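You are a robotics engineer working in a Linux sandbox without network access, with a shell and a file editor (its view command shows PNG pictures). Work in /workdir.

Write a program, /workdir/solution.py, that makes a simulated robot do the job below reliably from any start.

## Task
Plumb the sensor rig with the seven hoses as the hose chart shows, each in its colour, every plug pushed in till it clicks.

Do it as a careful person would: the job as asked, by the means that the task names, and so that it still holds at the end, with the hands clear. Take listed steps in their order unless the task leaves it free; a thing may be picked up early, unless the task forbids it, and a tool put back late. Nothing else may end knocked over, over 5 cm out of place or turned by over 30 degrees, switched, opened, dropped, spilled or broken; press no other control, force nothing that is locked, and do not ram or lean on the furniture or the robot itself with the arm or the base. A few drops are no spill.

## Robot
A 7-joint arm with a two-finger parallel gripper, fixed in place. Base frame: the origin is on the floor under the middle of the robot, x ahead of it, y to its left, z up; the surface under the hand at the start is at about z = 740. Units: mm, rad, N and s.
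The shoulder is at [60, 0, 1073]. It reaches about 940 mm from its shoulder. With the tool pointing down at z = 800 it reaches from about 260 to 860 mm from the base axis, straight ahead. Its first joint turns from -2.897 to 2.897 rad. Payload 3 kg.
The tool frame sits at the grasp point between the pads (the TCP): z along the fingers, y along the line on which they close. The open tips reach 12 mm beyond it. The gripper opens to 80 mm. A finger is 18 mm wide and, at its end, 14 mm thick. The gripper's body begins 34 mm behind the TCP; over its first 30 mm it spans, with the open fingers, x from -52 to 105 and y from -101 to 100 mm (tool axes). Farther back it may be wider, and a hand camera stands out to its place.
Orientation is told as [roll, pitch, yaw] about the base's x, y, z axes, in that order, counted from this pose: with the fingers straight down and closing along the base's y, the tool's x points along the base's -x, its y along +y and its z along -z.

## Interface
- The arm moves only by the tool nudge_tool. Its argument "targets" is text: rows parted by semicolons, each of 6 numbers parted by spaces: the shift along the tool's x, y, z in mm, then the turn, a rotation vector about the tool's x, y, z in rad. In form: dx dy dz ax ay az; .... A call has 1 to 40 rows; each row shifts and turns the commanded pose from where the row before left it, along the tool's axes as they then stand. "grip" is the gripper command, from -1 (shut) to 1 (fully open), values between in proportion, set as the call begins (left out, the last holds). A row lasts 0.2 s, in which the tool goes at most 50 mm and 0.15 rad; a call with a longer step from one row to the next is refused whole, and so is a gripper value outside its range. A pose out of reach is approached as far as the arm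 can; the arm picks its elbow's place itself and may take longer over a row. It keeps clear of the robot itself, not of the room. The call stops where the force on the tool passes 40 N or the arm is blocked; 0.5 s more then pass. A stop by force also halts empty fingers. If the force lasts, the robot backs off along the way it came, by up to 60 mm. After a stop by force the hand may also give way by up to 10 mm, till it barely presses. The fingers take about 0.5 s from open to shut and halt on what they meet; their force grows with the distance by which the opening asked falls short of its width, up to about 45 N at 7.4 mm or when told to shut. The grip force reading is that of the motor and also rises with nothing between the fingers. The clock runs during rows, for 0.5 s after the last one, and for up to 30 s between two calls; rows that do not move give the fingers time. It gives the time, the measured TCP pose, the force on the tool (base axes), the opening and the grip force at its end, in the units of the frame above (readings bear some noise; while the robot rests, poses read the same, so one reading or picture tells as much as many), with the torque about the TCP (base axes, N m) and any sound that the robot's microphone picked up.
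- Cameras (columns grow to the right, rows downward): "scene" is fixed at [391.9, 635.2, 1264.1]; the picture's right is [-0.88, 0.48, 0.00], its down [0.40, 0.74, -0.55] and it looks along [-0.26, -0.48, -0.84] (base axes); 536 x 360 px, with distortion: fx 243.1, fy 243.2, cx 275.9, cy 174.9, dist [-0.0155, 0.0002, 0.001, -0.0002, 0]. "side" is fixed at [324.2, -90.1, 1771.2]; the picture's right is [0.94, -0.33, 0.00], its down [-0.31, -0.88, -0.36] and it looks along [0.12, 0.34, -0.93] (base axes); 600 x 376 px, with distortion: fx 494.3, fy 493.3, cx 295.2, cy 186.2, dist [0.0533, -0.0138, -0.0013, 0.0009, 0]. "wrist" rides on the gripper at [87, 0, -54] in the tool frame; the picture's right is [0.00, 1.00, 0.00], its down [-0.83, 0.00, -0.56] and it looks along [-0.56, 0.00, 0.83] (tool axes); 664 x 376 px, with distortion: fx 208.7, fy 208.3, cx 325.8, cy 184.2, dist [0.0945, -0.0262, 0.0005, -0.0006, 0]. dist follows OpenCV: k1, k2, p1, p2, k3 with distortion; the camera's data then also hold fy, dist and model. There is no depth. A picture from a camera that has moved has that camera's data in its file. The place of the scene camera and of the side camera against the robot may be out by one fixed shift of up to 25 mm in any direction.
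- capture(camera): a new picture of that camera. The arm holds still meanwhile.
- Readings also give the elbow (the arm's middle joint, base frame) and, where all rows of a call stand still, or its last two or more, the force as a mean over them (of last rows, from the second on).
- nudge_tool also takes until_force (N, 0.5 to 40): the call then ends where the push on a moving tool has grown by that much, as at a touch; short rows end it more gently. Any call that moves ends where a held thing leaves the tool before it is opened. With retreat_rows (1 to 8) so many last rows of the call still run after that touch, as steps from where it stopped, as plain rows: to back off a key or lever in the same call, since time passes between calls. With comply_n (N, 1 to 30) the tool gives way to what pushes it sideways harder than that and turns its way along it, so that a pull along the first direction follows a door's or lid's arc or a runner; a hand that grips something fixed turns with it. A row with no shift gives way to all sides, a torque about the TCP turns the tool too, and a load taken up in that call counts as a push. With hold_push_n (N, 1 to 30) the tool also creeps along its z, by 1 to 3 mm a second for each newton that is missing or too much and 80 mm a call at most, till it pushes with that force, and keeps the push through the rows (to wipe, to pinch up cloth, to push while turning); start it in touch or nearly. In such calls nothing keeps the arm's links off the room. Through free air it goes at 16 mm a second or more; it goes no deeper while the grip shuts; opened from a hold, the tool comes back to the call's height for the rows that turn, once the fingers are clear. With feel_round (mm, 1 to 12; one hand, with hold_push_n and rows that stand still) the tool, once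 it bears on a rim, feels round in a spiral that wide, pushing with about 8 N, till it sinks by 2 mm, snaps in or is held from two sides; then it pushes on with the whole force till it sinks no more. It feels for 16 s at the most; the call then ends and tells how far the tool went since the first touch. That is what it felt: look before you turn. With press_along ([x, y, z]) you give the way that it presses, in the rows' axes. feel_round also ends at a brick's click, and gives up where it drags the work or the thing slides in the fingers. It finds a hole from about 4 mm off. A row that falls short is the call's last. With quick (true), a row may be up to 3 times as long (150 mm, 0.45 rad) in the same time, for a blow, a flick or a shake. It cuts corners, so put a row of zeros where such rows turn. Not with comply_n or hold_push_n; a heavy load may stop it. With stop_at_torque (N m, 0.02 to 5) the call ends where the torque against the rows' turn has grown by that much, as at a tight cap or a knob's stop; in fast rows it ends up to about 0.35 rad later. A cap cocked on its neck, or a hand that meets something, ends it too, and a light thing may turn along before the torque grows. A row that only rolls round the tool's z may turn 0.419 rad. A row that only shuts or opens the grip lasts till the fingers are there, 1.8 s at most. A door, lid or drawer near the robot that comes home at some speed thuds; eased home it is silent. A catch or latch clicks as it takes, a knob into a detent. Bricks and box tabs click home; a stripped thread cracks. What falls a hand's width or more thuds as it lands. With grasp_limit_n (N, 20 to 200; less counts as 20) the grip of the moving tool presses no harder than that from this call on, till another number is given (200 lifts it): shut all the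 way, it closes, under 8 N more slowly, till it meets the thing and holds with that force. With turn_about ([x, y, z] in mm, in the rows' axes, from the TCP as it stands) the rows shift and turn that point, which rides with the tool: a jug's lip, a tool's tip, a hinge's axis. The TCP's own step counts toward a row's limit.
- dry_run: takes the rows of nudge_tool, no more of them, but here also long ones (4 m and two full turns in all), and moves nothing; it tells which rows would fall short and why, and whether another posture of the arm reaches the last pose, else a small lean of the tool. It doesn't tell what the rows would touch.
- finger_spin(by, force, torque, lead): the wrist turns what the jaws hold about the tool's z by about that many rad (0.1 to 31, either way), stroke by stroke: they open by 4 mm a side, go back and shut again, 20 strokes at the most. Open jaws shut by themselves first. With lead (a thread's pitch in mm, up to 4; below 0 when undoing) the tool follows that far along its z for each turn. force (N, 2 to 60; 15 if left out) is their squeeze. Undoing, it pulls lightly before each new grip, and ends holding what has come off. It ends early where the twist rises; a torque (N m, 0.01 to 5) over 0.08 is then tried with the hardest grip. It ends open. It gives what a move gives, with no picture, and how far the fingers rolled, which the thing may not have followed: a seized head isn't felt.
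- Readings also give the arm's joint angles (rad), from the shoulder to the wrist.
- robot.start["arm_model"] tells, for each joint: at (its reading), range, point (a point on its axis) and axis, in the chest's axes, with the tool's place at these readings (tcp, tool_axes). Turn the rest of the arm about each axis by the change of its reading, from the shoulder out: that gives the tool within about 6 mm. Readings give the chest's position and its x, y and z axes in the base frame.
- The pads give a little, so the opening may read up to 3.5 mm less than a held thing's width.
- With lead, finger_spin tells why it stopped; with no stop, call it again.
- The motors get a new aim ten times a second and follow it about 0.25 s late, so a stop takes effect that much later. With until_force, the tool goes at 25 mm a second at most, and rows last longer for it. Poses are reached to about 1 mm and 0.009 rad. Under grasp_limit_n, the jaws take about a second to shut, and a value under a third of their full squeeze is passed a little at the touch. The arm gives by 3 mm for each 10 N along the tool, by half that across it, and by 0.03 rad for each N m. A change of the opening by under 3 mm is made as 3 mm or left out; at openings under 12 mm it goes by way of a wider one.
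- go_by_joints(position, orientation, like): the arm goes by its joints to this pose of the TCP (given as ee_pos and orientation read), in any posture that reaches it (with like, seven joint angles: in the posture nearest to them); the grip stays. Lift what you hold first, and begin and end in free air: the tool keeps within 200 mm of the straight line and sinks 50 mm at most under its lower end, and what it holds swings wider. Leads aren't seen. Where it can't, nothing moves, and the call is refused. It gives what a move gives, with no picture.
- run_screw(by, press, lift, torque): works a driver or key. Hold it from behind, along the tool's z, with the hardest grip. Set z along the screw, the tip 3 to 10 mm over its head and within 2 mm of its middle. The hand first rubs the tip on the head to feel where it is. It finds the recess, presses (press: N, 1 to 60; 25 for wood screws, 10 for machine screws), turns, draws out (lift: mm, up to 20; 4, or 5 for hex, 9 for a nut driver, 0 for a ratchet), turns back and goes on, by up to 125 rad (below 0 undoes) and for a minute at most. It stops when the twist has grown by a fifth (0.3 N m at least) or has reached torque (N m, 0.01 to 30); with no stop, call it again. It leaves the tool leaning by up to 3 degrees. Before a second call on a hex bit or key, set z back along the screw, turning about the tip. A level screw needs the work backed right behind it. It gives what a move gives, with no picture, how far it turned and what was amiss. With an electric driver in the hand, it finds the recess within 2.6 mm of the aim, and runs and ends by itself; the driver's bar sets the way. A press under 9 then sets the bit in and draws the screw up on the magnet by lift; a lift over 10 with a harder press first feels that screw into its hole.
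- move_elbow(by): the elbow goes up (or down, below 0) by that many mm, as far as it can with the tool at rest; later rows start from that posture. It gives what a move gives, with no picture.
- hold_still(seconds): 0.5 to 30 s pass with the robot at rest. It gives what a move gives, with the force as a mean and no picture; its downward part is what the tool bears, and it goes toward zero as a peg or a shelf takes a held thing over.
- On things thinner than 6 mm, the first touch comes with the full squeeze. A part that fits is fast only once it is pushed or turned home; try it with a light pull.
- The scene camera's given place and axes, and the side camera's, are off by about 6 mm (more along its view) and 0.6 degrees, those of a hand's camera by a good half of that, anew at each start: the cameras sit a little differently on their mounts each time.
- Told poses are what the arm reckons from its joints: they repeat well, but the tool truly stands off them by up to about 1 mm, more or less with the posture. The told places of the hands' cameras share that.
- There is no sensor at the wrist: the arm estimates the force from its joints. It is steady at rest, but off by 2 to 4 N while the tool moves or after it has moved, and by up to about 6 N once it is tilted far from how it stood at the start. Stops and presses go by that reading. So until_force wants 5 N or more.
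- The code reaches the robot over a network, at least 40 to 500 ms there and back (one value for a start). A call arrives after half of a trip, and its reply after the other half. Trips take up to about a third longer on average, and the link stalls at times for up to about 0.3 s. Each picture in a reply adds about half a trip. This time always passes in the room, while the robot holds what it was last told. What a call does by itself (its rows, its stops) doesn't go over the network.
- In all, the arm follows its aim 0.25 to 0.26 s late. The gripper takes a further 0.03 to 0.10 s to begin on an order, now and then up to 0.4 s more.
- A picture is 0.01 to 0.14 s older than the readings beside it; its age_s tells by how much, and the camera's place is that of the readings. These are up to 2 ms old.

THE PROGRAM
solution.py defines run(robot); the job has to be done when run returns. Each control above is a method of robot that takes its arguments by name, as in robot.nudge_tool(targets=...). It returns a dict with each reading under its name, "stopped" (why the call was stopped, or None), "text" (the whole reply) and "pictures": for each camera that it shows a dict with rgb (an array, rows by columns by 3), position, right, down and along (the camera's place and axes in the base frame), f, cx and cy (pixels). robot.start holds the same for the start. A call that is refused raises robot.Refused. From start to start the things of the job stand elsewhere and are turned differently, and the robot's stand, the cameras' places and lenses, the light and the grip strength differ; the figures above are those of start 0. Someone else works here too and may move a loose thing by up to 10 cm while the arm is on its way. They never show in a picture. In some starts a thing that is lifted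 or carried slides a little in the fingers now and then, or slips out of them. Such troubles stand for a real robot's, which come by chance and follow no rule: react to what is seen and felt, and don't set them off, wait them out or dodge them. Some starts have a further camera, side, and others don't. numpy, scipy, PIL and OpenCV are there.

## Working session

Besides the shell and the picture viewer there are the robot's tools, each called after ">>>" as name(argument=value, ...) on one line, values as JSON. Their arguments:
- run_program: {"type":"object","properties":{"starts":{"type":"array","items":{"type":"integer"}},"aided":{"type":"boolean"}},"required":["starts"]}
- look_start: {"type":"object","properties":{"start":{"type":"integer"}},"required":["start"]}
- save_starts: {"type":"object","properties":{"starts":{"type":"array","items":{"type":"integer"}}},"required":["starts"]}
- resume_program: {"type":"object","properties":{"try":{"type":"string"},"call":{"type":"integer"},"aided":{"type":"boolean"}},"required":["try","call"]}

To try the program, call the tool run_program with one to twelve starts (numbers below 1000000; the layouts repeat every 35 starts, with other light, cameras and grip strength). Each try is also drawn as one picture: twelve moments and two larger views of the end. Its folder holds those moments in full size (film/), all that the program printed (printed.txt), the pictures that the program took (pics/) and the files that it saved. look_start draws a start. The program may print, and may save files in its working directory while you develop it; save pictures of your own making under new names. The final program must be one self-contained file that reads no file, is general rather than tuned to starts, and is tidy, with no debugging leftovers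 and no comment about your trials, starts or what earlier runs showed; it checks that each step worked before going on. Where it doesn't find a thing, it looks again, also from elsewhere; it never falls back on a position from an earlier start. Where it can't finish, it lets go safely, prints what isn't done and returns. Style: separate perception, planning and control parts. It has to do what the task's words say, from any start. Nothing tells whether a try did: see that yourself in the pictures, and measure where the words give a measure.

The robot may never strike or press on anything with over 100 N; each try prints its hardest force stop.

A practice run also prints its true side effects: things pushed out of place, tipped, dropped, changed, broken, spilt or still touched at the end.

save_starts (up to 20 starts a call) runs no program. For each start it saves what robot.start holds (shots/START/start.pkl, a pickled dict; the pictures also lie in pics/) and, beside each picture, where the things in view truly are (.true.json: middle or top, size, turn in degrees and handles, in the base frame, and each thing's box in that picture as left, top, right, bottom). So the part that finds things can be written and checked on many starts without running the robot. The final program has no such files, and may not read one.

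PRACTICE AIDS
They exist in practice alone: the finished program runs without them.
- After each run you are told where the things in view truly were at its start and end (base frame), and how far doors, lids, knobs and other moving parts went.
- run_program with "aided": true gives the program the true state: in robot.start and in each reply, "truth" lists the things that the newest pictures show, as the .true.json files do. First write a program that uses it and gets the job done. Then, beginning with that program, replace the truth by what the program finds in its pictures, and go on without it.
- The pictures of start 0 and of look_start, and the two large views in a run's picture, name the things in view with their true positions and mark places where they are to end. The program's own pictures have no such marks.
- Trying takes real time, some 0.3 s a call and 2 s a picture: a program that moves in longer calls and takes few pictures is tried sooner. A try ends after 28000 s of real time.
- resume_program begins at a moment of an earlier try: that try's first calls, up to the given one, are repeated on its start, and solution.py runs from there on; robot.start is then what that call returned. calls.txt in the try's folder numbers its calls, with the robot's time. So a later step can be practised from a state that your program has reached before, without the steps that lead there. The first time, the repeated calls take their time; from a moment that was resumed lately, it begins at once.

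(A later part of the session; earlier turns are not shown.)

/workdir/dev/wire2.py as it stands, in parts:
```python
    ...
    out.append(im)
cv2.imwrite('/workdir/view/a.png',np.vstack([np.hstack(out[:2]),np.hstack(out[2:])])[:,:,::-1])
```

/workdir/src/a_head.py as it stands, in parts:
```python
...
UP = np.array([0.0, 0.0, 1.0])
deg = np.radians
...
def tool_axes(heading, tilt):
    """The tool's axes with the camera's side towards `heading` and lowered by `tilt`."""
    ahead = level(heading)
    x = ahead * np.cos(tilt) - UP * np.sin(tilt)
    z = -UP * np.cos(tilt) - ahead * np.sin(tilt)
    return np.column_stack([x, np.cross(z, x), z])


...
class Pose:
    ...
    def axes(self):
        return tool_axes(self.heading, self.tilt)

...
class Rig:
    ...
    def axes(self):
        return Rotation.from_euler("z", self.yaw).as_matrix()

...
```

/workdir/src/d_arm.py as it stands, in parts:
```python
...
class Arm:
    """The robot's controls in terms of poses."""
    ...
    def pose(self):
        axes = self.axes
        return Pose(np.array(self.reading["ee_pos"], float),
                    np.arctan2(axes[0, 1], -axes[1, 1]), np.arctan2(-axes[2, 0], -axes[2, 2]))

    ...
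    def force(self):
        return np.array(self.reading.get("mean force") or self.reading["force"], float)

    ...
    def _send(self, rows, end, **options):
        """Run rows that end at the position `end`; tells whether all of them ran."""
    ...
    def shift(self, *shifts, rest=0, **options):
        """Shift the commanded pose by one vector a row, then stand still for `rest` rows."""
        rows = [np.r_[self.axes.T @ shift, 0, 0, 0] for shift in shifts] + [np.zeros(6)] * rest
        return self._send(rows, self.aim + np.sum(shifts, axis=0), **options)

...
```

```bash
cd /workdir; grep -v "pic \|dry no" runs/012_start0/log.txt | cut -c1-190 | head -120
```

```text
  16.9 loose_plugs  -> [Plug([ -1.8 158.2  18.7] h280 r-21 s0.91) Plug([-39.4 158.4  18.7] h276 r-23 s0.90)]
  16.9 loose_plugs  -> [Plug([-110.6  158.8   17.6] h270 r-24 s0.91) Plug([-73.  158.7  18.8] h273 r-27 s0.90)]
  16.9 loose_plugs  -> [Plug([ 31.8 157.8  18.6] h271 r-1 s0.83) Plug([ 69.3 157.7  18.7] h271 r-2 s0.83)]
  16.9 loose_plugs  -> [Plug([106.6 157.7  14.5] h89 r0 s0.84) Plug([155.3 158.6   4.1] h119 r28 s0.84) Plug([145.2 157.7  14.5] h88 r0 s0.82)]
  28.9 loose_plugs  -> [Plug([  10.8 -326.6   14.5] h93 r26 s1.00) Plug([  62.7 -331.9   14.8] h97 r24 s1.00) Plug([ 101.5 -335.9   14.1] h101 r24 s1.00) Plug([ -27.5 -322.7   15.2] h90 r26 
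  33.2 loose_plugs  -> [Plug([-117.2 -312.7   17.8] h91 r27 s1.00) Plug([ -79.2 -317.    16.7] h95 r27 s1.00) Plug([ -28.2 -321.7   18. ] h99 r24 s1.00) Plug([  10.5 -325.9   17.3] h105 r22 
  42.6 pick  -> Plug([-117.  -313.    17.1] h87 r24 s0.84)
  42.6 plan_set_down  -> Plug([-121.3 -263.2   14.5] h42 r0 s0.00)
  49.9      #40 Pose([-122.7 -263.9   23.8] h43 t-15) F [-1.0, -0.3, 1.9] 11.3  stopped in row 10: the force on the tool changed by as much as was asked; the commanded pose now lies on the r
  52.0 set_down  -> None
  56.9 loose_plugs  -> [Plug([-123.  -259.5   14.5] h42 r0 s1.00) Plug([ -27.9 -323.5   15.7] h95 r23 s1.00) Plug([   9.8 -326.9   16.8] h97 r19 s1.00) Plug([ -82.7 -305.8   14.5] h31 r0 s0.
  70.5      #58 Pose([-127.5 -264.6   24.7] h40 t-45) F [1.6, -1.1, -0.3] 27.3  stopped in row 3: the force on the tool changed by as much as was asked; the commanded pose now lies on the ro
  71.5 pick  -> Plug([-123.2 -261.7    6.5] h40 r0 s1.00)
  71.5 plan_lay_out  -> [G Plug([-113.4 -263.5   14.5] h210 r0 s0.00)]
  71.5 plan_insertion  -> Ins(Pose([ 111.4 -140.    87.4] h135 t20))
  84.5 lay_out  -> None
  84.5 rig moved [-0.1 -0.4  0. ] 0.11
  86.7 held slide 7.7 y -1.2 score 0.46 Hold([-3.1  0.  10.1] 45)
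  87.8      #69 rim [-0.1  0.4  3.9] home [-17.    0.4  10.7] true [-19.3  -1.1  26.3] hand [-5.4  0.8 15.8] tilt 19 F [ 0.2  2.2 -1.9] 11.3  
  90.4      #70 rim [-0.5 -0.1 -5.9] home [-17.4  -0.1   0.9] true [-19.3  -2.1  16.3] hand [-4.9  1.3 15.9] tilt 19 F [ 1.1  2.3 -1.2] 11.3  
  90.4 push_home False
  91.9 insert TROUBLE the plug did not click into port G
  91.9 plan_set_down  -> Plug([-120.7 -250.9   14.5] h180 r0 s0.00)
 100.9      #73 Pose([-114.8 -251.9   23.9] h180 t-45) F [-2.5, -0.4, 0.0] 11.3  stopped in row 11: the force on the tool changed by as much as was asked; the commanded pose now lies on the 
 103.1 set_down  -> None
 109.2 loose_plugs  -> [Plug([ -24.1 -321.7   21.4] h96 r28 s1.00) Plug([-120.  -247.8    6.5] h195 r0 s0.98)]
 120.3 pick  -> Plug([-119.7 -247.6    6.5] h194 r0 s1.00)
 120.3 plan_lay_out  -> [G Plug([ -99.1 -285.5   14.5] h216 r0 s0.00)]
 120.3 plan_insertion  -> Ins(Pose([ 110.5 -140.4   87. ] h125 t25))
 135.9 lay_out  -> None
 135.9 rig moved [ 0.9 -0.1 -0. ] -0.22
 138.0 held slide 12.0 y -2.6 score 0.42 Hold([-2.7  0.  10.1] 40)
 138.9      #100 rim [0.7 1.  3. ] home [-16.2   1.    9.8] true [-14.1  -3.4  33.3] hand [-0.7  1.2  9.7] tilt 26 F [ 0.7  2.6 -0.4] 11.8  
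 141.5      #101 rim [ 0.1  0.5 -6.2] home [-16.8   0.5   0.6] true [-14.1  -3.4  23.3] hand [ 0.2  0.7 10.1] tilt 26 F [ 0.8  3.3 -1.1] 11.8  
 141.5 push_home False
 143.1 insert TROUBLE the plug did not click into port G
 143.1 plan_set_down  -> Plug([-120.3 -253.3   14.5] h35 r0 s0.00)
 153.7      #104 Pose([-123.6 -256.7   20.3] h35 t-40) F [0.6, -2.7, 2.2] 11.8  stopped in row 11: the force on the tool changed by as much as was asked; the commanded pose now lies on the r
 155.8 set_down  -> None
 163.7 loose_plugs  -> [Plug([-121.6 -253.1   14.5] h39 r0 s1.00) Plug([ -14.7 -334.1    3.2] h270 r-19 s1.00) Plug([ -74.5 -261.5    6.5] h335 r0 s0.83)]
 176.6 pick  -> Plug([-121.3 -254.2   14.5] h36 r0 s0.93)
 176.6 plan_lay_out  -> [G Plug([ -62.8 -325.9   14.5] h228 r0 s0.00)]
 176.6 plan_insertion  -> Ins(Pose([ 111.4 -140.    87.4] h135 t20))
 188.7 lay_out  -> None
 188.7 rig moved [-0.3  0.5  0. ] 0.14
 190.9 held slide -10.9 y 0.1 score 0.37 Hold([-3.1  0.  10.1] 45)
 192.3      #131 rim [-2.8  1.1 11. ] home [-13.5   1.1  14.1] true [-9.8  1.  18.3] hand [-1.9  0.8 12.7] tilt 31 F [-3.   2.8 13.1] 11.3  
 193.4      #132 rim [-1.9  0.5 10.2] home [-12.6   0.5  13.3] true [-9.8  0.  18.3] hand [-3.   1.2 12.2] tilt 31 F [-0.9 -2.3 -0.5] 11.3  stopped in r
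 194.2      #133 rim [-1.4  0.4 10.5] home [-12.1   0.4  13.6] true [-9.8  0.  18.3] hand [-3.5  1.1 12.7] tilt 30 F [-0.7  1.7 -1.8] 11.8  
 197.2      #134 rim [10.  -0.1 11.4] home [-0.7 -0.1 14.5] true [-0.8 -1.  19.3] hand [-5.7  1.5 13.4] tilt 5 F [-2.6  3.9  2.2] 12.2  
 198.4      #135 rim [10.1 -0.1 11.4] home [-0.6 -0.1 14.5] true [-0.8 -1.  19.3] hand [-5.9  1.5 13.4] tilt 5 F [-2.8  2.5  2. ] 11.8  
 199.8      #136 rim [10.2 -0.1  9.8] home [-0.5 -0.1 12.9] true [-0.8 -1.  17.3] hand [-5.8  1.5 13.8] tilt 5 F [-0.8  3.8 10.2] 11.8  
 200.6      #137 rim [10.3 -0.1  9.5] home [-0.4 -0.1 12.6] true [-0.8 -1.  17.3] hand [-6.   1.5 13.6] tilt 5 F [-0.4  4.6 12.4] 11.8  
 201.3      #138 rim [10.1 -0.1  9.1] home [-0.6 -0.1 12.2] true [-0.8 -1.  16.3] hand [-5.6  1.5 14.1] tilt 5 F [ 0.6  5.3 15.4] 11.8  
 202.1      #139 rim [10.1 -0.2  8.7] home [-0.6 -0.2 11.8] true [-0.8 -1.  16.3] hand [-5.7  1.4 13.7] tilt 5 F [ 0.6  5.2 17.5] 11.8  
 202.9      #140 rim [10.2 -0.4  8.4] home [-0.5 -0.4 11.5] true [-0.8 -1.  16.3] hand [-5.9  1.2 13.5] tilt 5 F [ 1.2  5.9 20. ] 11.8  
 203.6      #141 rim [10.1 -0.6  8.2] home [-0.6 -0.6 11.3] true [-0.8 -1.  16.3] hand [-5.8  1.  13.3] tilt 5 F [ 1.6  5.8 22.3] 11.8  
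 204.4      #142 rim [10.  -0.7  8.2] home [-0.7 -0.7 11.3] true [-0.8 -1.  16.3] hand [-5.7  0.9 13.3] tilt 5 F [ 2.5  6.2 24.6] 11.8  
 205.2      #143 rim [ 9.7 -0.9  7.9] home [-1.  -0.9 11. ] true [-0.8 -1.  16.3] hand [-5.5  0.7 12.9] tilt 6 F [ 3.5  6.3 27.6] 11.8  
 206.0      #144 rim [ 9.6 -0.7  7.6] home [-1.1 -0.7 10.7] true [-0.8 -1.  15.3] hand [-5.1  0.9 13.5] tilt 6 F [ 3.5  5.5 29.5] 11.8  
 206.7      #145 rim [ 9.3 -0.6  7.2] home [-1.4 -0.6 10.3] true [-0.8 -1.  15.3] hand [-5.  1. 13.] tilt 7 F [ 4.2  5.6 30.6] 11.8  
 207.5      #146 rim [ 8.7 -0.7  5.8] home [-2.  -0.7  8.9] true [-0.8 -1.  15.3] hand [-4.9  0.9 11.5] tilt 7 F [ 4.7  5.3 30.2] 11.8  
 208.3      #147 rim [ 8.9 -0.9  4.7] home [-1.8 -0.9  7.8] true [-0.8 -1.  15.3] hand [-5.5  0.8 10.6] tilt 7 F [ 4.3  5.7 31.4] 11.8  
 209.0      #148 rim [ 8.5 -0.8  3. ] home [-2.2 -0.8  6.1] true [-0.8 -1.  15.3] hand [-5.7  0.9  8.8] tilt 7 F [ 3.8  4.9 31.2] 11.8  
 209.8      #149 rim [ 8.4 -0.9  2. ] home [-2.3 -0.9  5.1] true [-0.8 -1.  15.3] hand [-6.   0.8  7.9] tilt 7 F [ 4.5  4.9 32. ] 11.8  
 210.6      #150 rim [ 8.2 -0.9 -0. ] home [-2.5 -0.9  3.1] true [-0.8 -1.  15.3] hand [-6.5  0.8  5.9] tilt 7 F [ 4.5  4.8 31.6] 11.8  
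 211.4      #151 rim [ 8.2 -1.  -1.8] home [-2.5 -1.   1.3] true [-0.8 -1.  15.3] hand [-7.2  0.7  4.2] tilt 7 F [ 4.7  4.8 31. ] 12.0  
 212.2      #152 rim [ 8.4 -1.  -2.7] home [-2.3 -1.   0.4] true [-0.8 -1.  15.3] hand [-7.7  0.6  3.5] tilt 7 F [ 3.5  3.6 31.1] 11.8  
 212.9      #153 rim [ 8.8 -0.9 -5.5] home [-1.9 -0.9 -2.4] true [-0.8 -1.  14.3] hand [-8.7  0.7  1.9] tilt 5 F [ 3.7  2.1 29.1] 12.2  
 213.7      #154 rim [ 8.8 -0.9 -5.5] home [-1.9 -0.9 -2.4] true [-0.8 -1.  14.3] hand [-8.7  0.7  1.9] tilt 5 F [ 4.8  4.  32.6] 12.2  
 214.5      #155 rim [ 8.8 -0.9 -5.5] home [-1.9 -0.9 -2.4] true [-0.8 -1.  14.3] hand [-8.7  0.7  1.9] tilt 5 F [ 5.9  4.5 35. ] 12.2  
 214.5 push_home False
 216.0 insert TROUBLE the plug did not click into port G
 216.0 plan_set_down  -> Plug([ -99.3 -111.9   14.5] h45 r0 s0.00)
 225.6      #158 Pose([-103.8 -115.8   22.5] h45 t-45) F [0.1, -3.4, 1.1] 12.0  stopped in row 12: the force on the tool changed by as much as was asked; the commanded pose now lies on the r
 226.4      #159 Pose([-106.9 -114.5   23.1] h45 t-45) F [-9.5, -7.3, 7.1] 25.6  
 227.6 set_down  -> None
 234.7 loose_plugs  -> [Plug([-102.1 -113.3   14.5] h81 r0 s1.00)]
 240.5 pick TROUBLE the white plug is no longer where it was
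 243.5 plumb [. white FG] -> None
 247.9 loose_plugs  -> [Plug([-38.7 158.6  16. ] h262 r20 s0.90) Plug([  0.2 158.3  14.5] h269 r0 s0.90)]
 261.7 pick  -> Plug([-38.5 158.3  14.5] h270 r0 s1.00)
 261.7 plan_lay_out  -> [1 Plug([-20.7 287.5  14.5] h102 r0 s0.00)]
 261.7 plan_insertion  -> Ins(Pose([30.6 43.3 83.4] h285 t20))
 272.4 lay_out  -> None
 272.4 rig moved [ 0.7 -1.6 -0. ] -0.13
 274.5 held slide -0.8 y 0.4 score 0.90 Hold([-3.1  0.  10.1] 45)
 275.6      #201 rim [ 0.1 -0.1  4. ] home [-14.9  -0.1  11.2] true [-11.1   0.6  22.3] hand [-2.6 -0.2 10.9] tilt 26 F [-1.6 -0.9  0.3] 11.5  
 277.9      #202 rim [ 0.4  0.3 -1.2] home [-14.6   0.3   6. ] true [-11.1   0.6  17.3] hand [-2.8  0.2 10.9] tilt 29 F [ 0.8 -2.9  1.6] 11.3  stopped in r
 278.7      #203 rim [ 0.4  0.3 -1.2] home [-14.6   0.3   6. ] true [-11.1   0.6  17.3] hand [-2.9  0.2 10.9] tilt 29 F [ 0.9 -2.8  1. ] 11.8  
 281.7      #204 rim [13.9  0.8 -0.7] home [-1.2  0.8  6.5] true [-1.4  1.7 18.3] hand [-6.4 -0.3 11.7] tilt 1 F [-4.9 -3.9  7.4] 12.4  
 282.9      #205 rim [14.   0.7 -0.7] home [-1.   0.7  6.5] true [-1.4  1.7 18.3] hand [-6.6 -0.4 11.7] tilt 1 F [-4.8 -3.5  5.5] 12.0  
 284.3      #206 rim [14.6  0.6 -2.6] home [-0.4  0.6  4.6] true [-0.9  0.8 16.3] hand [-6.7  0.4 11.8] tilt 2 F [-4.2 -3.3 15.1] 12.0  
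 285.1      #207 rim [15.   0.6 -3.1] home [-0.   0.6  4.1] true [-0.9  0.8 15.3] hand [-6.8  0.4 12.5] tilt 2 F [-5.2 -2.6 15.8] 12.0  
 285.9      #208 rim [15.4  0.7 -5.3] home [0.4 0.7 1.9] true [ 0.   1.3 14.3] hand [-6.8 -0.  11.2] tilt 3 F [-5.3 -6.5 14.6] 12.0  
 286.6      #209 rim [15.4  0.7 -7.1] home [0.4 0.7 0.1] true [ 0.   1.3 12.3] hand [-6.8 -0.  11.3] tilt 3 F [-5.2 -7.4 15.6] 12.0 snap 
 286.6 push_home True
 289.8 insert [. 1 red Ins(Pose([31.1 45.  83.4] h285 t20))] -> None
 295.6 loose_plugs  -> [Plug([-10.2 251.8  14.5] h80 r0 s0.92)]
 307.2 pick  -> Plug([-11.1 251.3  14.5] h72 r0 s0.96)
 307.2 plan_insertion  -> Ins(Pose([  28.5 -170.    73.4] h265 t20))
 317.0 carry  -> None
 317.0 rig moved [-0.6  1.   0. ] 0.25
 319.2 held slide -2.4 y 0.4 score 0.92 Hold([-3.1  0.  10.1] 45)
 320.4      #232 rim [0.1 0.6 3.2] home [-14.3   0.6  10.5] true [-11.1   1.3  22.3] hand [-3.9 -0.2  9. ] tilt 25 F [ 0.9 -0.8 -0.8] 11.5  
 322.3      #233 rim [0.3 0.6 0.3] home [-14.    0.6   7.6] true [-11.1   1.3  19.3] hand [-4.2 -0.2  9.2] tilt 25 F [-0.  -1.3 -0.1] 11.5  stopped in r
 323.6      #234 rim [0.3 0.6 0.3] home [-14.    0.6   7.6] true [-11.1   1.3  19.3] hand [-4.2 -0.2  9.2] tilt 25 F [ 0.1 -1.1 -0.8] 12.2  
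 326.6      #235 rim [11.3  0.1  0.3] home [-3.1  0.1  7.6] true [-2.5  0.7 19.3] hand [-6.3 -0.1 10. ] tilt 5 F [-3.7  0.5  3.4] 12.4  
 327.9      #236 rim [11.6  0.   0.3] home [-2.7  0.   7.6] true [-2.5  0.7 19.3] hand [-6.6 -0.1 10.2] tilt 5 F [-3.5  2.7  3.6] 12.0  
 329.2      #237 rim [11.6 -0.2 -1.6] home [-2.8 -0.2  5.7] true [-2.5  0.7 17.3] hand [-6.5 -0.3 10.2] tilt 4 F [-3.7  0.7 11.9] 12.0  
 330.0      #238 rim [12.  -0.1 -2.1] home [-2.3 -0.1  5.2] true [-1.9  1.4 17.3] hand [-6.5 -1.   9.7] tilt 4 F [-3.3 -1.1 15.1] 12.0  
 330.8      #239 rim [12.2  0.2 -2.5] home [-2.1  0.2  4.8] true [-1.1  0.8 16.3] hand [-5.8 -0.1 10.1] tilt 3 F [-4.1 -2.2 17.8] 12.0  
 331.5      #240 rim [13.3  0.5 -3. ] home [-1.   0.5  4.3] true [-1.1  0.8 16.3] hand [-7.   0.3 10. ] tilt 1 F [-3.5 -5.1 20.2] 12.0  
 332.3      #241 rim [13.5  0.3 -3.7] home [-0.8  0.3  3.6] true [-0.5  1.5 15.3] hand [-6.4 -0.7 10.1] tilt 0 F [-2.8 -4.6 20.2] 12.0  
 333.1      #242 rim [13.7  0.5 -5.8] home [-0.6  0.5  1.5] true [-1.1  0.8 13.3] hand [-7.3  0.3 10.3] tilt 0 F [-1.8 -3.6 18.4] 12.0  
 333.9      #243 rim [13.6  0.4 -7.4] home [-0.8  0.4 -0.1] true [-1.1  0.8 12.3] hand [-7.4  0.1  9.7] tilt 0 F [-1.4 -3.1 16.9] 12.0 snap 
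 333.9 push_home True
 337.4 insert [. B red Ins(Pose([  27.5 -171.2   73.4] h265 t20))] -> None
 337.4 plumb [. red 1B] -> None
 342.4 loose_plugs  -> [Plug([ 70.4 157.9  18.7] h273 r-5 s0.85) Plug([ 34.7 157.8  14.5] h270 r0 s0.80)]
```

View /workdir/runs/012_start0/film.png

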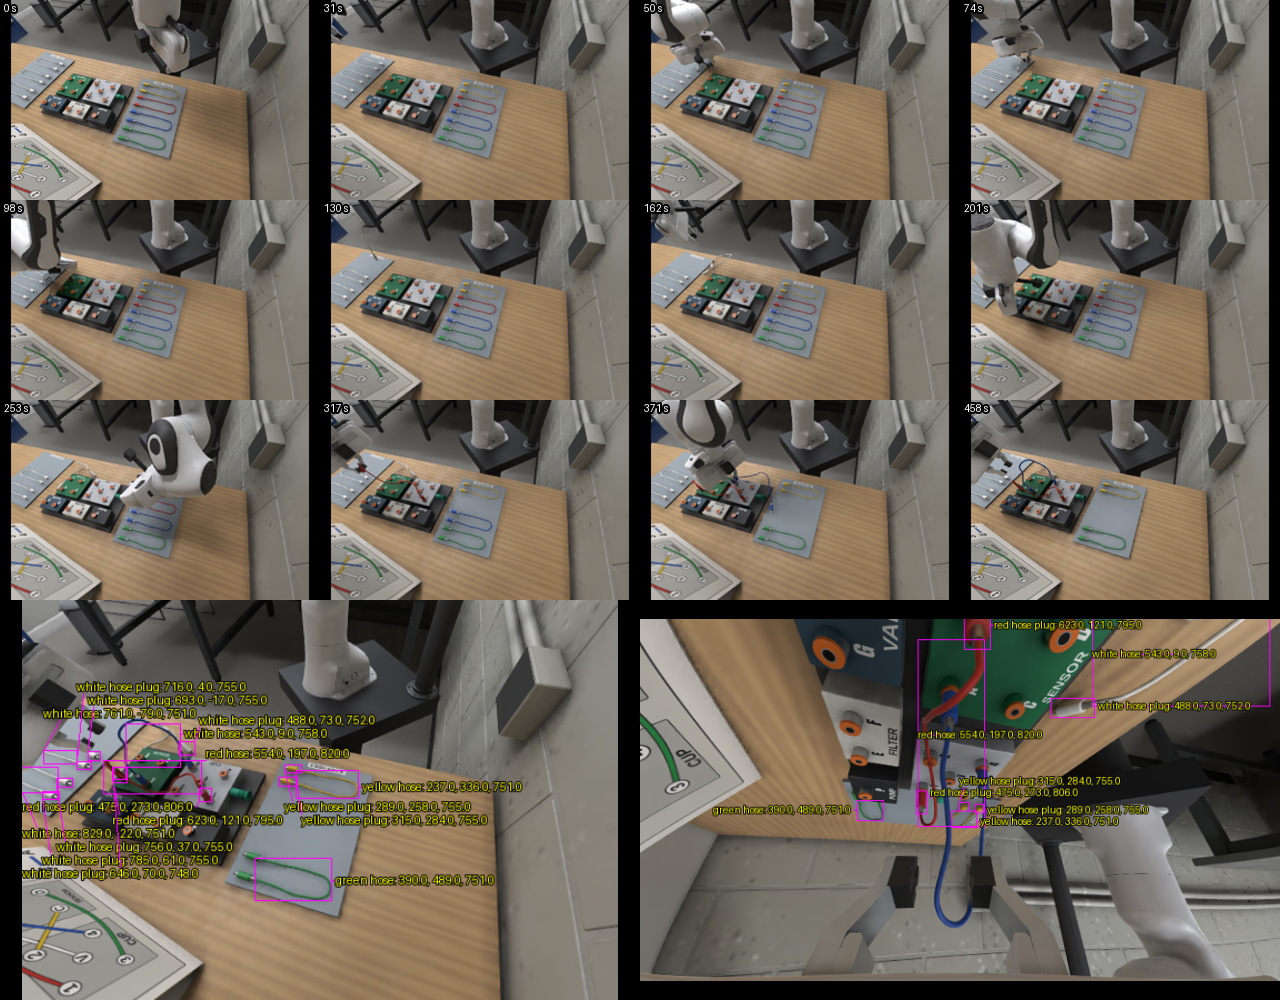

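```bash
cd /workdir && grep -n "port \|pic" runs/012_start0/log.txt | grep port | cut -c1-100; cat > dev/crop.py <<'E'
import sys,cv2,numpy as np,glob
# crop.py run x0 y0 x1 y1 scale cols n n n
run=sys.argv[1]; x0,y0,x1,y1=map(int,sys.argv[2:6]); sc=float(sys.argv[6]); cols=int(sys.argv[7]); T=[]
for n in sys.argv[8:]:
    r=run
    if ':' in n: r,n=n.split(':')
    f=glob.glob('/workdir/runs/%s/pics/%03d_wrist.png'%(r,int(n)))[0]
    t=cv2.resize(cv2.imread(f)[y0:y1,x0:x1],None,fx=sc,fy=sc,interpolation=cv2.INTER_CUBIC); cv2.putText(t,n,(2,12),0,0.45,(0,255,255)); T.append(t)
while len(T)%cols: T.append(T[0]*0)
cv2.imwrite('/workdir/view/a.png',np.vstack([np.hstack(T[i:i+cols]) for i in range(0,len(T),cols)]))
E
ls runs/012_start0/pics | grep png | tr '\n' ' '; head -c 600 runs/012_start0/calls.txt
```

```text
36:  86.7 port G score 0.89 [-2.   0.4 -0. ] pic 68
40:  91.9 insert TROUBLE the plug did not click into port G
56: 138.0 port G score 0.87 [-2.7 -0.5 -0. ] pic 99
60: 143.1 insert TROUBLE the plug did not click into port G
76: 190.9 port G score 0.89 [-2.4  0.5 -0. ] pic 130
103: 216.0 insert TROUBLE the plug did not click into port G
127: 274.5 port 1 score 0.89 [-2.6  0.2 -0. ] pic 200
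150: 319.2 port B score 0.88 [-1.6  0.1 -0. ] pic 231
178: 367.3 port 4 score 0.88 [-2.3  0.1 -0. ] pic 268
209: 439.1 port A score 0.85 [-2.5  0.6 -0. ] pic 317
000_scene.png 000_side.png 000_wrist.png 004_wrist.png 008_wrist.png 011_wrist.png 014_wrist.png 018_wrist.png 021_wrist.png 025_wrist.png 028_wrist.png 032_wrist.png 035_wrist.png 040_wrist.png 053_wrist.png 056_wrist.png 061_wrist.png 066_wrist.png 079_wrist.png 081_wrist.png 096_wrist.png 099_wrist.png 104_wrist.png 116_wrist.png 119_wrist.png 133_wrist.png 136_wrist.png 141_wrist.png 152_wrist.png 155_wrist.png 193_wrist.png 196_wrist.png 201_wrist.png 206_wrist.png 209_wrist.png 214_wrist.png 218_wrist.png 229_wrist.png 231_wrist.png 247_wrist.png 250_wrist.png 255_wrist.png 263_wrist.png 265_wrist.png 284_wrist.png 287_wrist.png 291_wrist.png 302_wrist.png 304_wrist.png 320_wrist.png 323_wrist.png 329_wrist.png 332_wrist.png 337_wrist.png 340_wrist.png 345_wrist.png 355_wrist.png 357_wrist.png 1 1.9 s nudge_tool
2 1.9 s dry_run
3 4.1 s nudge_tool
4 4.2 s capture
5 4.2 s dry_run
6 7.0 s nudge_tool
7 7.1 s capture
8 7.2 s dry_run
9 9.9 s nudge_tool
10 10.0 s capture
11 10.1 s dry_run
12 11.9 s nudge_tool
13 11.9 s capture
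14 12.6 s dry_run
15 15.4 s nudge_tool
16 15.5 s capture
17 15.6 s dry_run
18 16.9 s nudge_tool
19 17.0 s capture
20 25.1 s dry_run
21 27.6 s nudge_tool
22 27.6 s capture
23 27.7 s dry_run
24 28.9 s nudge_tool
25 29.0 s capture
26 30.7 s dry_run
27 31.8 s nudge_tool
28 32.0 s capture
29 32.1 s dry_run
30 33.2 s nudge_tool
31 33.3 s capture
32 35.1 s dry_run
33 37.3 s
```

```bash
cd /workdir && cat runs/012_start0/pics/081_wrist.json | head -c 700; python3 dev/crop.py 012_start0 225 170 425 376 2.4 3 81 119 155 231 265 357
```

```text
{"position": [556.7, 202.8, 858.5], "right": [-0.003, 1.0, 0.0001], "down": [0.583, 0.0017, 0.8125], "along": [0.8125, 0.0025, -0.583], "f": 208.7, "cx": 325.8, "cy": 184.2, "fy": 208.3, "dist": [0.0945, -0.0262, 0.0005, -0.0006, 0], "model": "radial", "age_s": 0.118}
```

View /workdir/view/a.png

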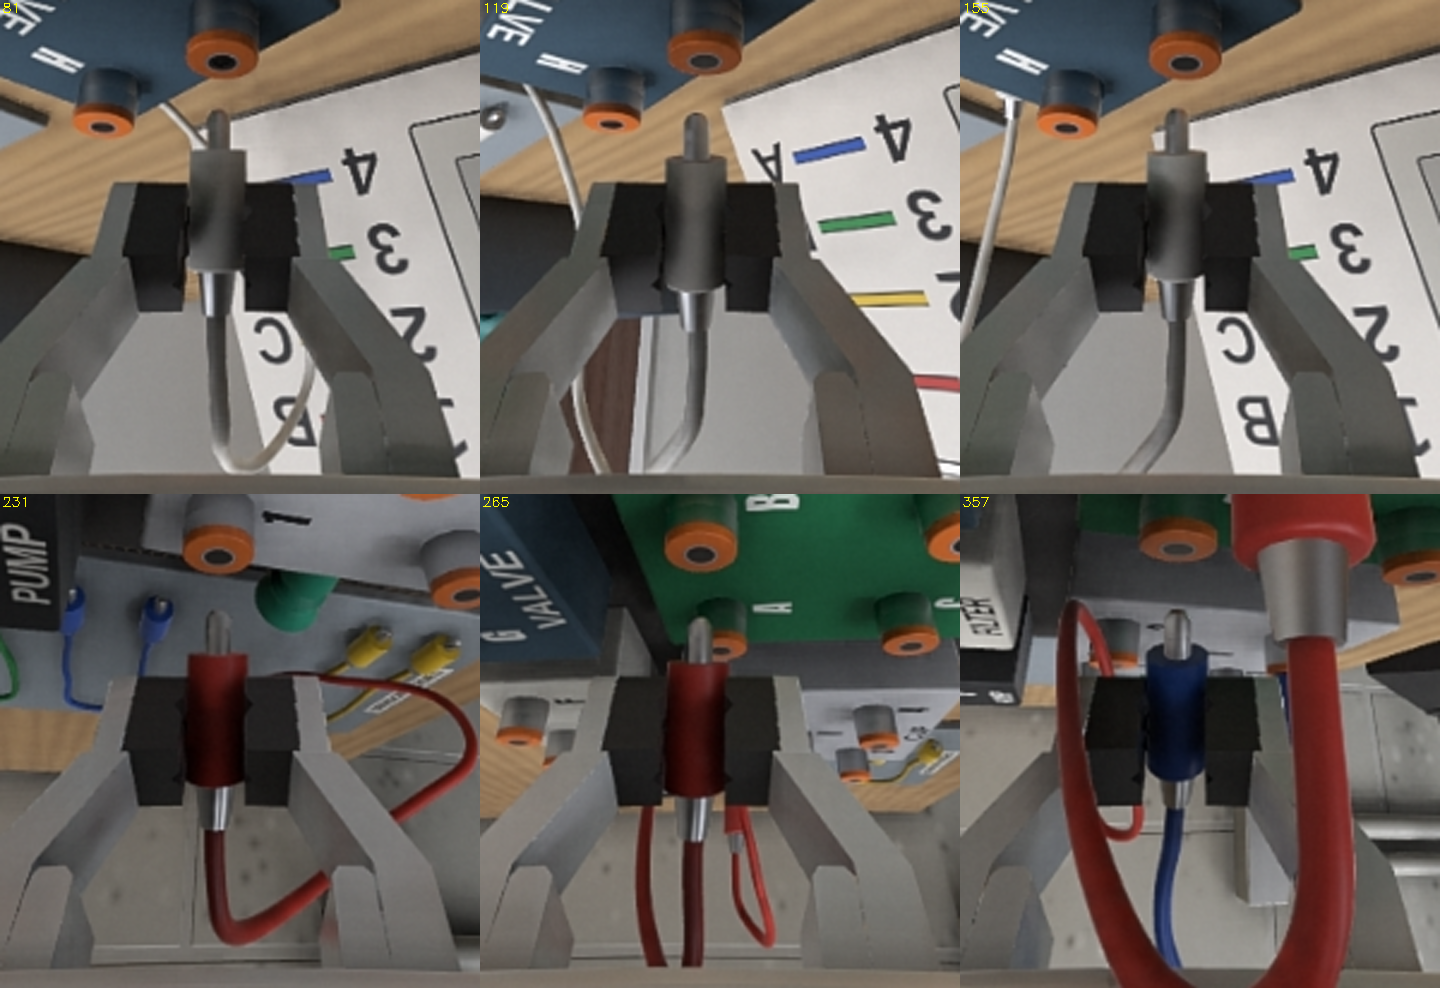

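```bash
cd /workdir && grep -E " (197|198|199)\.[0-9] s" runs/012_start0/calls.txt; grep -v "pic \|dry no" runs/012_start5/log.txt | grep -E "#|insert|held|port" | grep -v "Pose(\[.*F " | cut -c1-150 | awk 'NR<75' | sed 's/stopped in.*/STOP/' | cut -c8-
```

```text
134 197.2 s nudge_tool
135 198.4 s nudge_tool
136 199.8 s nudge_tool
plan_insertion  -> Ins(Pose([31.1 43.4 83.4] h280 t20))
held slide -1.0 y 0.9 score 0.93 Hold([-3.1  0.  10.1] 45)
     #195 rim [0.1 0.1 3.4] home [-14.9   0.1  10.7] true [-10.5   0.8  21.8] hand [-2.  -0.1 10.5] tilt 28 F [-0.3 -1.3  1.3] 11.6  
     #196 rim [-0.4 -0.3 -1.9] home [-15.3  -0.3   5.4] true [-11.4   1.   15.8] hand [-2.2 -0.5 11.4] tilt 28 F [-0.   0.4  1.8] 11.6  stopped
     #197 rim [-0.4  0.1 -1.9] home [-15.4   0.1   5.4] true [-11.4   1.   15.8] hand [-2.2 -0.1 11.3] tilt 28 F [ 0.9 -2.6  2.9] 11.9  
     #198 rim [13.7  0.1 -2. ] home [-1.3  0.1  5.3] true [-1.2  1.3 16.8] hand [-6.2 -0.5 11.7] tilt 1 F [-5.1 -2.1  7.7] 12.2  
     #199 rim [13.9  0.2 -2.1] home [-1.1  0.2  5.2] true [-1.2  1.3 16.8] hand [-6.4 -0.4 11.7] tilt 1 F [-4.  -1.7  8.9] 11.9  
     #200 rim [14.1  0.2 -5.1] home [-0.8  0.2  2.2] true [-1.2  1.3 12.8] hand [-6.2 -0.3 12.7] tilt 2 F [-3.2 -3.  15.9] 11.9  
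     #201 rim [14.   0.2 -6.8] home [-0.9  0.2  0.5] true [-1.2  1.3 11.8] hand [-6.4 -0.3 12. ] tilt 2 F [-3.4 -3.4 17.4] 11.9 snap 
insert [. 1 red Ins(Pose([30.9 44.  83.4] h280 t20))] -> None
plan_insertion  -> Ins(Pose([  28.  -170.    73.4] h270 t20))
held slide -0.7 y 0.7 score 0.86 Hold([-3.1  0.  10.1] 45)
     #224 rim [0.  0.3 3.5] home [-15.    0.3  10.8] true [-10.5   1.9  22.8] hand [-2.2 -0.4  9.8] tilt 25 F [-1.5  0.4  1.7] 11.6  
     #225 rim [ 0.7 -0.2 -2.4] home [-14.3  -0.2   4.9] true [-10.5   1.9  16.8] hand [-2.8 -0.9 10.2] tilt 25 F [-0.2  0.3  3.3] 11.6  stopped
     #226 rim [ 0.7 -0.2 -2.4] home [-14.3  -0.2   4.9] true [-10.5   1.9  16.8] hand [-2.8 -0.9 10.2] tilt 25 F [-0.1  0.8  2.5] 11.9  
     #227 rim [14.  -0.1 -2.6] home [-1.  -0.1  4.7] true [-0.5  1.9 16.8] hand [-5.9 -0.9 11.1] tilt 2 F [-3.  -0.5  5.2] 12.2  
     #228 rim [14.3 -0.  -2.7] home [-0.7 -0.   4.6] true [-0.5  1.9 16.8] hand [-6.2 -0.8 11.2] tilt 3 F [-3.3 -1.8  5. ] 11.6  
     #229 rim [14.8 -0.  -3.5] home [-0.2 -0.   3.8] true [-0.5  1.9 15.8] hand [-6.6 -0.8 11.5] tilt 4 F [-4.3 -3.3 17.6] 11.6  
     #230 rim [15.3  0.2 -3.8] home [0.3 0.2 3.5] true [ 0.5  1.9 14.8] hand [-5.8 -0.6 12. ] tilt 6 F [-4.3 -4.  23.6] 11.9  
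     #231 rim [15.4  0.3 -3.8] home [0.4 0.3 3.5] true [ 0.5  1.9 14.8] hand [-5.9 -0.5 12.1] tilt 6 F [-3.6 -3.6 25.9] 11.9  
     #232 rim [15.7  0.3 -4. ] home [0.7 0.3 3.3] true [ 0.5  1.9 14.8] hand [-6.3 -0.5 12. ] tilt 7 F [-4.2 -4.5 28.4] 11.9  
     #233 rim [16.1  0.3 -4.4] home [1.1 0.3 2.9] true [ 0.5  1.9 14.8] hand [-6.8 -0.5 11.7] tilt 7 F [-4.4 -5.  31.3] 11.9  
     #234 rim [16.9  0.7 -5.2] home [1.9 0.7 2.1] true [ 1.5  1.9 14.8] hand [-6.9 -0.1 10.9] tilt 9 F [-4.8 -8.  34.5] 11.9  
insert TROUBLE the plug did not click into port B
plan_insertion  -> Ins(Pose([-31.  -32.7  83.4] h260 t20))
held slide -1.7 y 0.8 score 0.90 Hold([-3.1  0.  10.1] 45)
     #306 rim [-0.1  0.1  3.3] home [-14.7   0.1  10.6] F [-0.4  1.3  2.2] 11.2  
     #307 rim [ 0.4 -0.2 -1.7] home [-14.2  -0.2   5.6] F [-1.  -0.1  2.8] 11.2  STOP
     #308 rim [ 0.3 -0.2 -1.7] home [-14.3  -0.2   5.6] F [-1.5  0.4  2.5] 11.9  
     #309 rim [12.6  0.2 -1.2] home [-2.   0.2  6.1] F [-5.4 -0.1  6.9] 11.9  
     #310 rim [12.8  0.1 -1.3] home [-1.8  0.1  6. ] F [-5.8 -1.9  6.7] 11.6  
     #311 rim [12.9  0.1 -3. ] home [-1.7  0.1  4.3] F [-5.6 -4.2 16.7] 11.6  
     #312 rim [13.  -0.1 -3.8] home [-1.7 -0.1  3.5] F [-6.  -4.6 20. ] 11.6  
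     #313 rim [12.8 -0.1 -5.4] home [-1.9 -0.1  1.9] F [-5.  -2.2 19.7] 11.6  
     #314 rim [12.9  0.  -7.5] home [-1.7  0.  -0.2] F [-4.4 -2.3 18. ] 11.6 snap 
insert [. 4 blue Ins(Pose([-31.  -32.8  83.4] h260 t20))] -> None
plan_insertion  -> Ins(Pose([  24.8 -115.4   73. ] h310 t25))
held slide 3.6 y 0.8 score 0.59 Hold([-2.7  0.  10.1] 40)
     #337 rim [0.1 0.2 4.7] home [-16.7   0.2  11.5] F [-0.5  0.9  0.9] 11.2  
     #338 rim [ 0.3  0.  -1.7] home [-16.5   0.    5.1] F [-0.1 -1.5  2.3] 11.2  STOP
     #339 rim [ 0.3  0.  -1.7] home [-16.5   0.    5.1] F [ 0.  -1.3  2. ] 11.6  
     #340 rim [16.2  0.4 -2.5] home [-0.6  0.4  4.3] F [ 0.1 -0.6 -0.9] 11.6  
     #341 rim [16.2  0.4 -2.5] home [-0.6  0.4  4.3] F [ 0.2 -0.7 -0.8] 11.2  
     #342 rim [16.3  0.3 -6.2] home [-0.5  0.3  0.6] F [-1.1 -1.3  9.9] 11.2  
     #343 rim [16.4  0.2 -6.2] home [-0.4  0.2  0.6] F [-1.4 -2.3 13.3] 11.2  
     #344 rim [16.4  0.3 -6.2] home [-0.4  0.3  0.6] F [-2.5 -3.1 18.6] 11.2  
     #345 rim [16.4  0.3 -6.3] home [-0.4  0.3  0.5] F [-3.  -3.7 21.7] 11.2  
     #346 rim [16.1  0.5 -6.5] home [-0.7  0.5  0.3] F [-5.8 -4.6 27. ] 11.2  
     #347 rim [15.5  0.9 -7.1] home [-1.3  0.9 -0.3] F [-8.6 -6.4 30.4] 11.2  
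     #348 rim [14.7  0.9 -7.7] home [-2.1  0.9 -0.9] F [-10.5  -6.3  32.2] 11.6  
     #349 rim [13.8  0.6 -9. ] home [-3.   0.6 -2.2] F [-12.6  -6.3  33.1] 11.6  
     #350 rim [ 13.8   0.2 -10.5] home [-3.   0.2 -3.7] F [-13.6  -5.7  32.3] 11.2  
     #351 rim [ 14.1   0.5 -12. ] home [-2.7  0.5 -5.2] F [-13.5  -8.3  34.6] 11.6  
insert TROUBLE the plug did not click into port A
```

```bash
cd /workdir && cat > /tmp/e9.py <<'E'
np.set_printoptions(precision=1,suppress=True,linewidth=220)
def run(robot):
    arm=Arm(robot); B=tool_axes(arm.pose.heading,0)*[1,-1,-1]; p0=arm.pose.position
    def st(tag):
        T=[t for t in arm.reading.get('truth') or [] if 'plug' in t['name']]; t=min(T,key=lambda t:np.linalg.norm(t['centre']-p0))
        print(tag,(arm.pose.position-p0)@B,'true',(t['centre']-p0)@B,t['tilt'],'F',arm.force@B,arm.reading.get('heard',''))
    arm.shift(UP*-1.5,UP*-1.5,UP*-1.5,UP*-1.5,rest=2); st('press')
    for d in [(1,0)]*3+[(-1,0)]*6+[(1,0)]*3+[(0,1)]*2+[(0,-1)]*4+[(0,1)]*2:
        arm.shift(B@np.r_[d,0],rest=2); st(d)
        if arm.clicked: break
    for i in range(4):
        if not arm.clicked: arm.shift(UP*-1.5,rest=2); st('down')
E
cat src/a_head.py src/b_see.py src/c_plan.py src/d_arm.py /tmp/e9.py > solution.py
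```

```text
(no output)
```

>>> resume_program(try="012_start0", call=136, aided=true)

```text
start 0: the program ran to its end; ended at 230 s after 25 calls; force stops 0; side effects: rig hose white2 a is still touched; picture: runs/013_start0/film.png
truly, at the start (base frame, mm): red hose middle [288.0, 388.0, 751.0]; red hose plug middle [340.0, 309.0, 754.0], turned 45.0 degrees; red hose plug middle [367.0, 336.0, 754.0], turned -135.0 degrees; white hose middle [829.0, -22.0, 751.0]; white hose plug middle [756.0, 37.0, 754.0], turned -140.0 degrees; white hose plug middle [785.0, 61.0, 754.0], turned 39.0 degrees; white hose middle [759.0, -79.0, 751.0]; white hose plug middle [686.0, -20.0, 754.0], turned -140.0 degrees; white hose plug middle [716.0, 4.0, 754.0], turned 39.0 degrees; white hose middle [690.0, -136.0, 751.0]; white hose plug middle [617.0, -77.0, 754.0], turned -140.0 degrees; white hose plug middle [646.0, -53.0, 754.0], turned 39.0 degrees; yellow hose middle [237.0, 336.0, 751.0]; yellow hose plug middle [289.0, 258.0, 754.0], turned -133.0 degrees; yellow hose plug middle [316.0, 285.0, 754.0], turned -134.0 degrees; green hose middle [390.0, 489.0, 751.0]
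truly, at the end (base frame, mm): red hose middle [288.0, 388.0, 751.0]; red hose plug middle [340.0, 309.0, 754.0], turned 45.0 degrees; red hose plug middle [367.0, 336.0, 754.0], turned -135.0 degrees; white hose middle [829.0, -22.0, 751.0]; white hose plug middle [756.0, 37.0, 755.0], turned -142.0 degrees; white hose plug middle [785.0, 61.0, 755.0], turned 44.0 degrees; white hose middle [761.0, -79.0, 751.0]; white hose plug middle [693.0, -17.0, 755.0], turned 50.0 degrees; white hose plug middle [716.0, 4.0, 755.0], turned 52.0 degrees; white hose middle [703.0, 154.0, 869.0]; white hose plug middle [652.0, 205.0, 813.0], turned 55.0 degrees; white hose plug middle [710.0, 140.0, 760.0], turned 2.0 degrees; yellow hose middle [237.0, 336.0, 751.0]; yellow hose plug middle [289.0, 258.0, 754.0], turned -133.0 degrees; yellow hose plug middle [316.0, 285.0, 754.0], turned -134.0 degrees; green hose middle [390.0, 489.0, 751.0]
press [-0.1  0.  -1.5] true [-10.1  -1.4 -12. ] 5 F [ 2.2  6.2 19.9] 
(1, 0) [-0.1  0.  -1.5] true [-10.1  -1.4 -12. ] 5 F [ 2.1  6.2 19.9] 
(1, 0) [ 0.   0.  -1.6] true [-10.1  -1.4 -12. ] 5 F [-1.5  5.6 19.9] 
(1, 0) [ 0.1 -0.  -1.7] true [-10.1  -1.4 -12. ] 5 F [-3.7  5.7 19.4] 
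(-1, 0) [ 0.   0.  -1.7] true [-10.1  -1.4 -12. ] 5 F [-1.9  5.5 19.9] 
(-1, 0) [ 0.   0.  -1.7] true [-10.1  -1.4 -12. ] 5 F [-1.7  5.5 19.9] 
(-1, 0) [-0.1 -0.1 -1.8] true [-10.1  -1.4 -12. ] 5 F [ 2.   6.4 20.8] 
(-1, 0) [-0.2 -0.1 -1.8] true [-10.1  -1.4 -12. ] 5 F [ 4.3  6.  21.2] 
(-1, 0) [-0.6 -0.4 -1.8] true [-10.1  -1.4 -13. ] 6 F [ 8.1  5.8 21.2] 
(-1, 0) [-0.6 -0.4 -1.8] true [-10.1  -1.4 -13. ] 6 F [ 8.8  5.9 20. ] 
(1, 0) [-0.6 -0.4 -1.9] true [-10.1  -1.4 -13. ] 7 F [ 7.4  4.2 19.3] 
(1, 0) [-0.6 -0.4 -1.9] true [-10.1  -1.4 -13. ] 6 F [ 4.9  4.7 18.8] 
(1, 0) [-0.6 -0.4 -1.9] true [-10.1  -1.4 -13. ] 6 F [ 2.5  5.4 18.3] 
(0, 1) [-0.5 -0.4 -1.9] true [-10.1  -1.4 -13. ] 6 F [ 0.9  3.9 17.7] 
(0, 1) [-0.5 -0.3 -1.9] true [-10.1  -1.4 -13. ] 6 F [ 1.6  1.4 17.6] 
(0, -1) [-0.5 -0.3 -1.9] true [-10.1  -1.4 -13. ] 6 F [ 1.6  1.4 17.5] 
(0, -1) [-0.5 -0.3 -2. ] true [-10.1  -1.4 -13. ] 6 F [ 0.9  3.7 17.7] 
(0, -1) [-0.5 -0.4 -2. ] true [-10.1  -1.4 -13. ] 6 F [ 2.6  5.4 18.3] 
(0, -1) [-0.4 -0.5 -2. ] true [-10.1  -1.4 -13. ] 6 F [ 2.4  6.9 18.4] 
(0, 1) [-0.4 -0.5 -2. ] true [-10.1  -1.4 -13. ] 6 F [ 2.8  5.1 18.3] 
(0, 1) [-0.4 -0.5 -2. ] true [-10.1  -1.4 -13. ] 6 F [ 2.8  5.  18.3] 
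down [-0.3 -0.4 -2. ] true [-10.1  -1.4 -13. ] 6 F [ 2.5  4.  21.5] 
down [-0.4 -0.4 -2.1] true [-10.1  -1.4 -13. ] 6 F [ 4.9  5.6 24. ] 
down [-0.3 -0.4 -2.1] true [-10.1  -1.4 -13. ] 6 F [ 4.8  4.7 27. ] 
down [-0.4 -0.4 -2.2] true [-10.1  -1.4 -13. ] 6 F [ 5.5  4.9 28.8]
```

```bash
cd /workdir && cat > /tmp/e9.py <<'E'
np.set_printoptions(precision=1,suppress=True,linewidth=220)
def run(robot):
    arm=Arm(robot); B=tool_axes(arm.pose.heading,0)*[1,-1,-1]; p0=arm.pose.position; A0=arm.axes
    def st(tag):
        T=[t for t in arm.reading.get('truth') or [] if 'plug' in t['name']]; t=min(T,key=lambda t:np.linalg.norm(t['centre']-p0))
        print(tag,(arm.pose.position-p0)@B,np.degrees(Rotation.from_matrix(arm.axes@A0.T).as_rotvec())@B,'true',(t['centre']-p0)@B,t['tilt'],'F',arm.force@B,'T',np.array(arm.reading['torque'])@B*10,arm.reading.get('heard',''))
    robot.capture(camera='wrist')
    arm.shift(*[UP*-1.5]*6,rest=2); st('press')
    tip=arm.axes.T@(B@[-10,0,-30])
    for d in [(0,2)]*2+[(0,-2)]*4+[(0,2)]*2+[(2,0)]*2+[(-2,0)]*4+[(2,0)]*2:
        r=np.r_[0,0,0,arm.axes.T@B@deg(np.r_[d,0])]
        arm._send([r/2,r/2,np.zeros(6),np.zeros(6)],arm.aim,turn_about=list(tip)); st(d)
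        if arm.clicked: break
    for i in range(4):
        if not arm.clicked: arm.shift(UP*-1.5,rest=2); st('down')
    robot.capture(camera='wrist')
E
cat src/a_head.py src/b_see.py src/c_plan.py src/d_arm.py /tmp/e9.py > solution.py
```

```text
(no output)
```

>>> resume_program(try="012_start0", call=136, aided=true)

```text
start 0: the program ran to its end; ended at 204 s after 4 calls; force stops 0; side effects: rig hose white2 a is still touched; picture: runs/014_start0/film.png
truly, at the start (base frame, mm): red hose middle [288.0, 388.0, 751.0]; red hose plug middle [340.0, 309.0, 754.0], turned 45.0 degrees; red hose plug middle [367.0, 336.0, 754.0], turned -135.0 degrees; white hose middle [829.0, -22.0, 751.0]; white hose plug middle [756.0, 37.0, 754.0], turned -140.0 degrees; white hose plug middle [785.0, 61.0, 754.0], turned 39.0 degrees; white hose middle [759.0, -79.0, 751.0]; white hose plug middle [686.0, -20.0, 754.0], turned -140.0 degrees; white hose plug middle [716.0, 4.0, 754.0], turned 39.0 degrees; white hose middle [690.0, -136.0, 751.0]; white hose plug middle [617.0, -77.0, 754.0], turned -140.0 degrees; white hose plug middle [646.0, -53.0, 754.0], turned 39.0 degrees; yellow hose middle [237.0, 336.0, 751.0]; yellow hose plug middle [289.0, 258.0, 754.0], turned -133.0 degrees; yellow hose plug middle [316.0, 285.0, 754.0], turned -134.0 degrees; green hose middle [390.0, 489.0, 751.0]
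truly, at the end (base frame, mm): red hose middle [288.0, 388.0, 751.0]; red hose plug middle [340.0, 309.0, 754.0], turned 45.0 degrees; red hose plug middle [367.0, 336.0, 754.0], turned -135.0 degrees; white hose middle [829.0, -22.0, 751.0]; white hose plug middle [756.0, 37.0, 755.0], turned -142.0 degrees; white hose plug middle [785.0, 61.0, 755.0], turned 44.0 degrees; white hose middle [761.0, -79.0, 751.0]; white hose plug middle [693.0, -17.0, 755.0], turned 50.0 degrees; white hose plug middle [716.0, 4.0, 755.0], turned 52.0 degrees; white hose middle [698.0, 153.0, 868.0]; white hose plug middle [651.0, 205.0, 810.0], turned 55.0 degrees; white hose plug middle [709.0, 139.0, 760.0], turned 3.0 degrees; yellow hose middle [237.0, 336.0, 751.0]; yellow hose plug middle [289.0, 258.0, 754.0], turned -133.0 degrees; yellow hose plug middle [316.0, 285.0, 754.0], turned -134.0 degrees; green hose middle [390.0, 489.0, 751.0]
press [ 0.1 -0.5 -1.7] [ 0.1  0.5 -0.1] true [-10.1  -1.4 -13. ] 5 F [ 4.2  6.4 24.3] T [-4.6  1.9  0.8] 
(0, 2) [ 0.7 -0.6 -5.4] [ 0.   2.5 -0.1] true [ -9.1  -1.4 -16. ] 4 F [ 1.4  3.5 18.2] T [-4.2  2.9  1.8] snap
```

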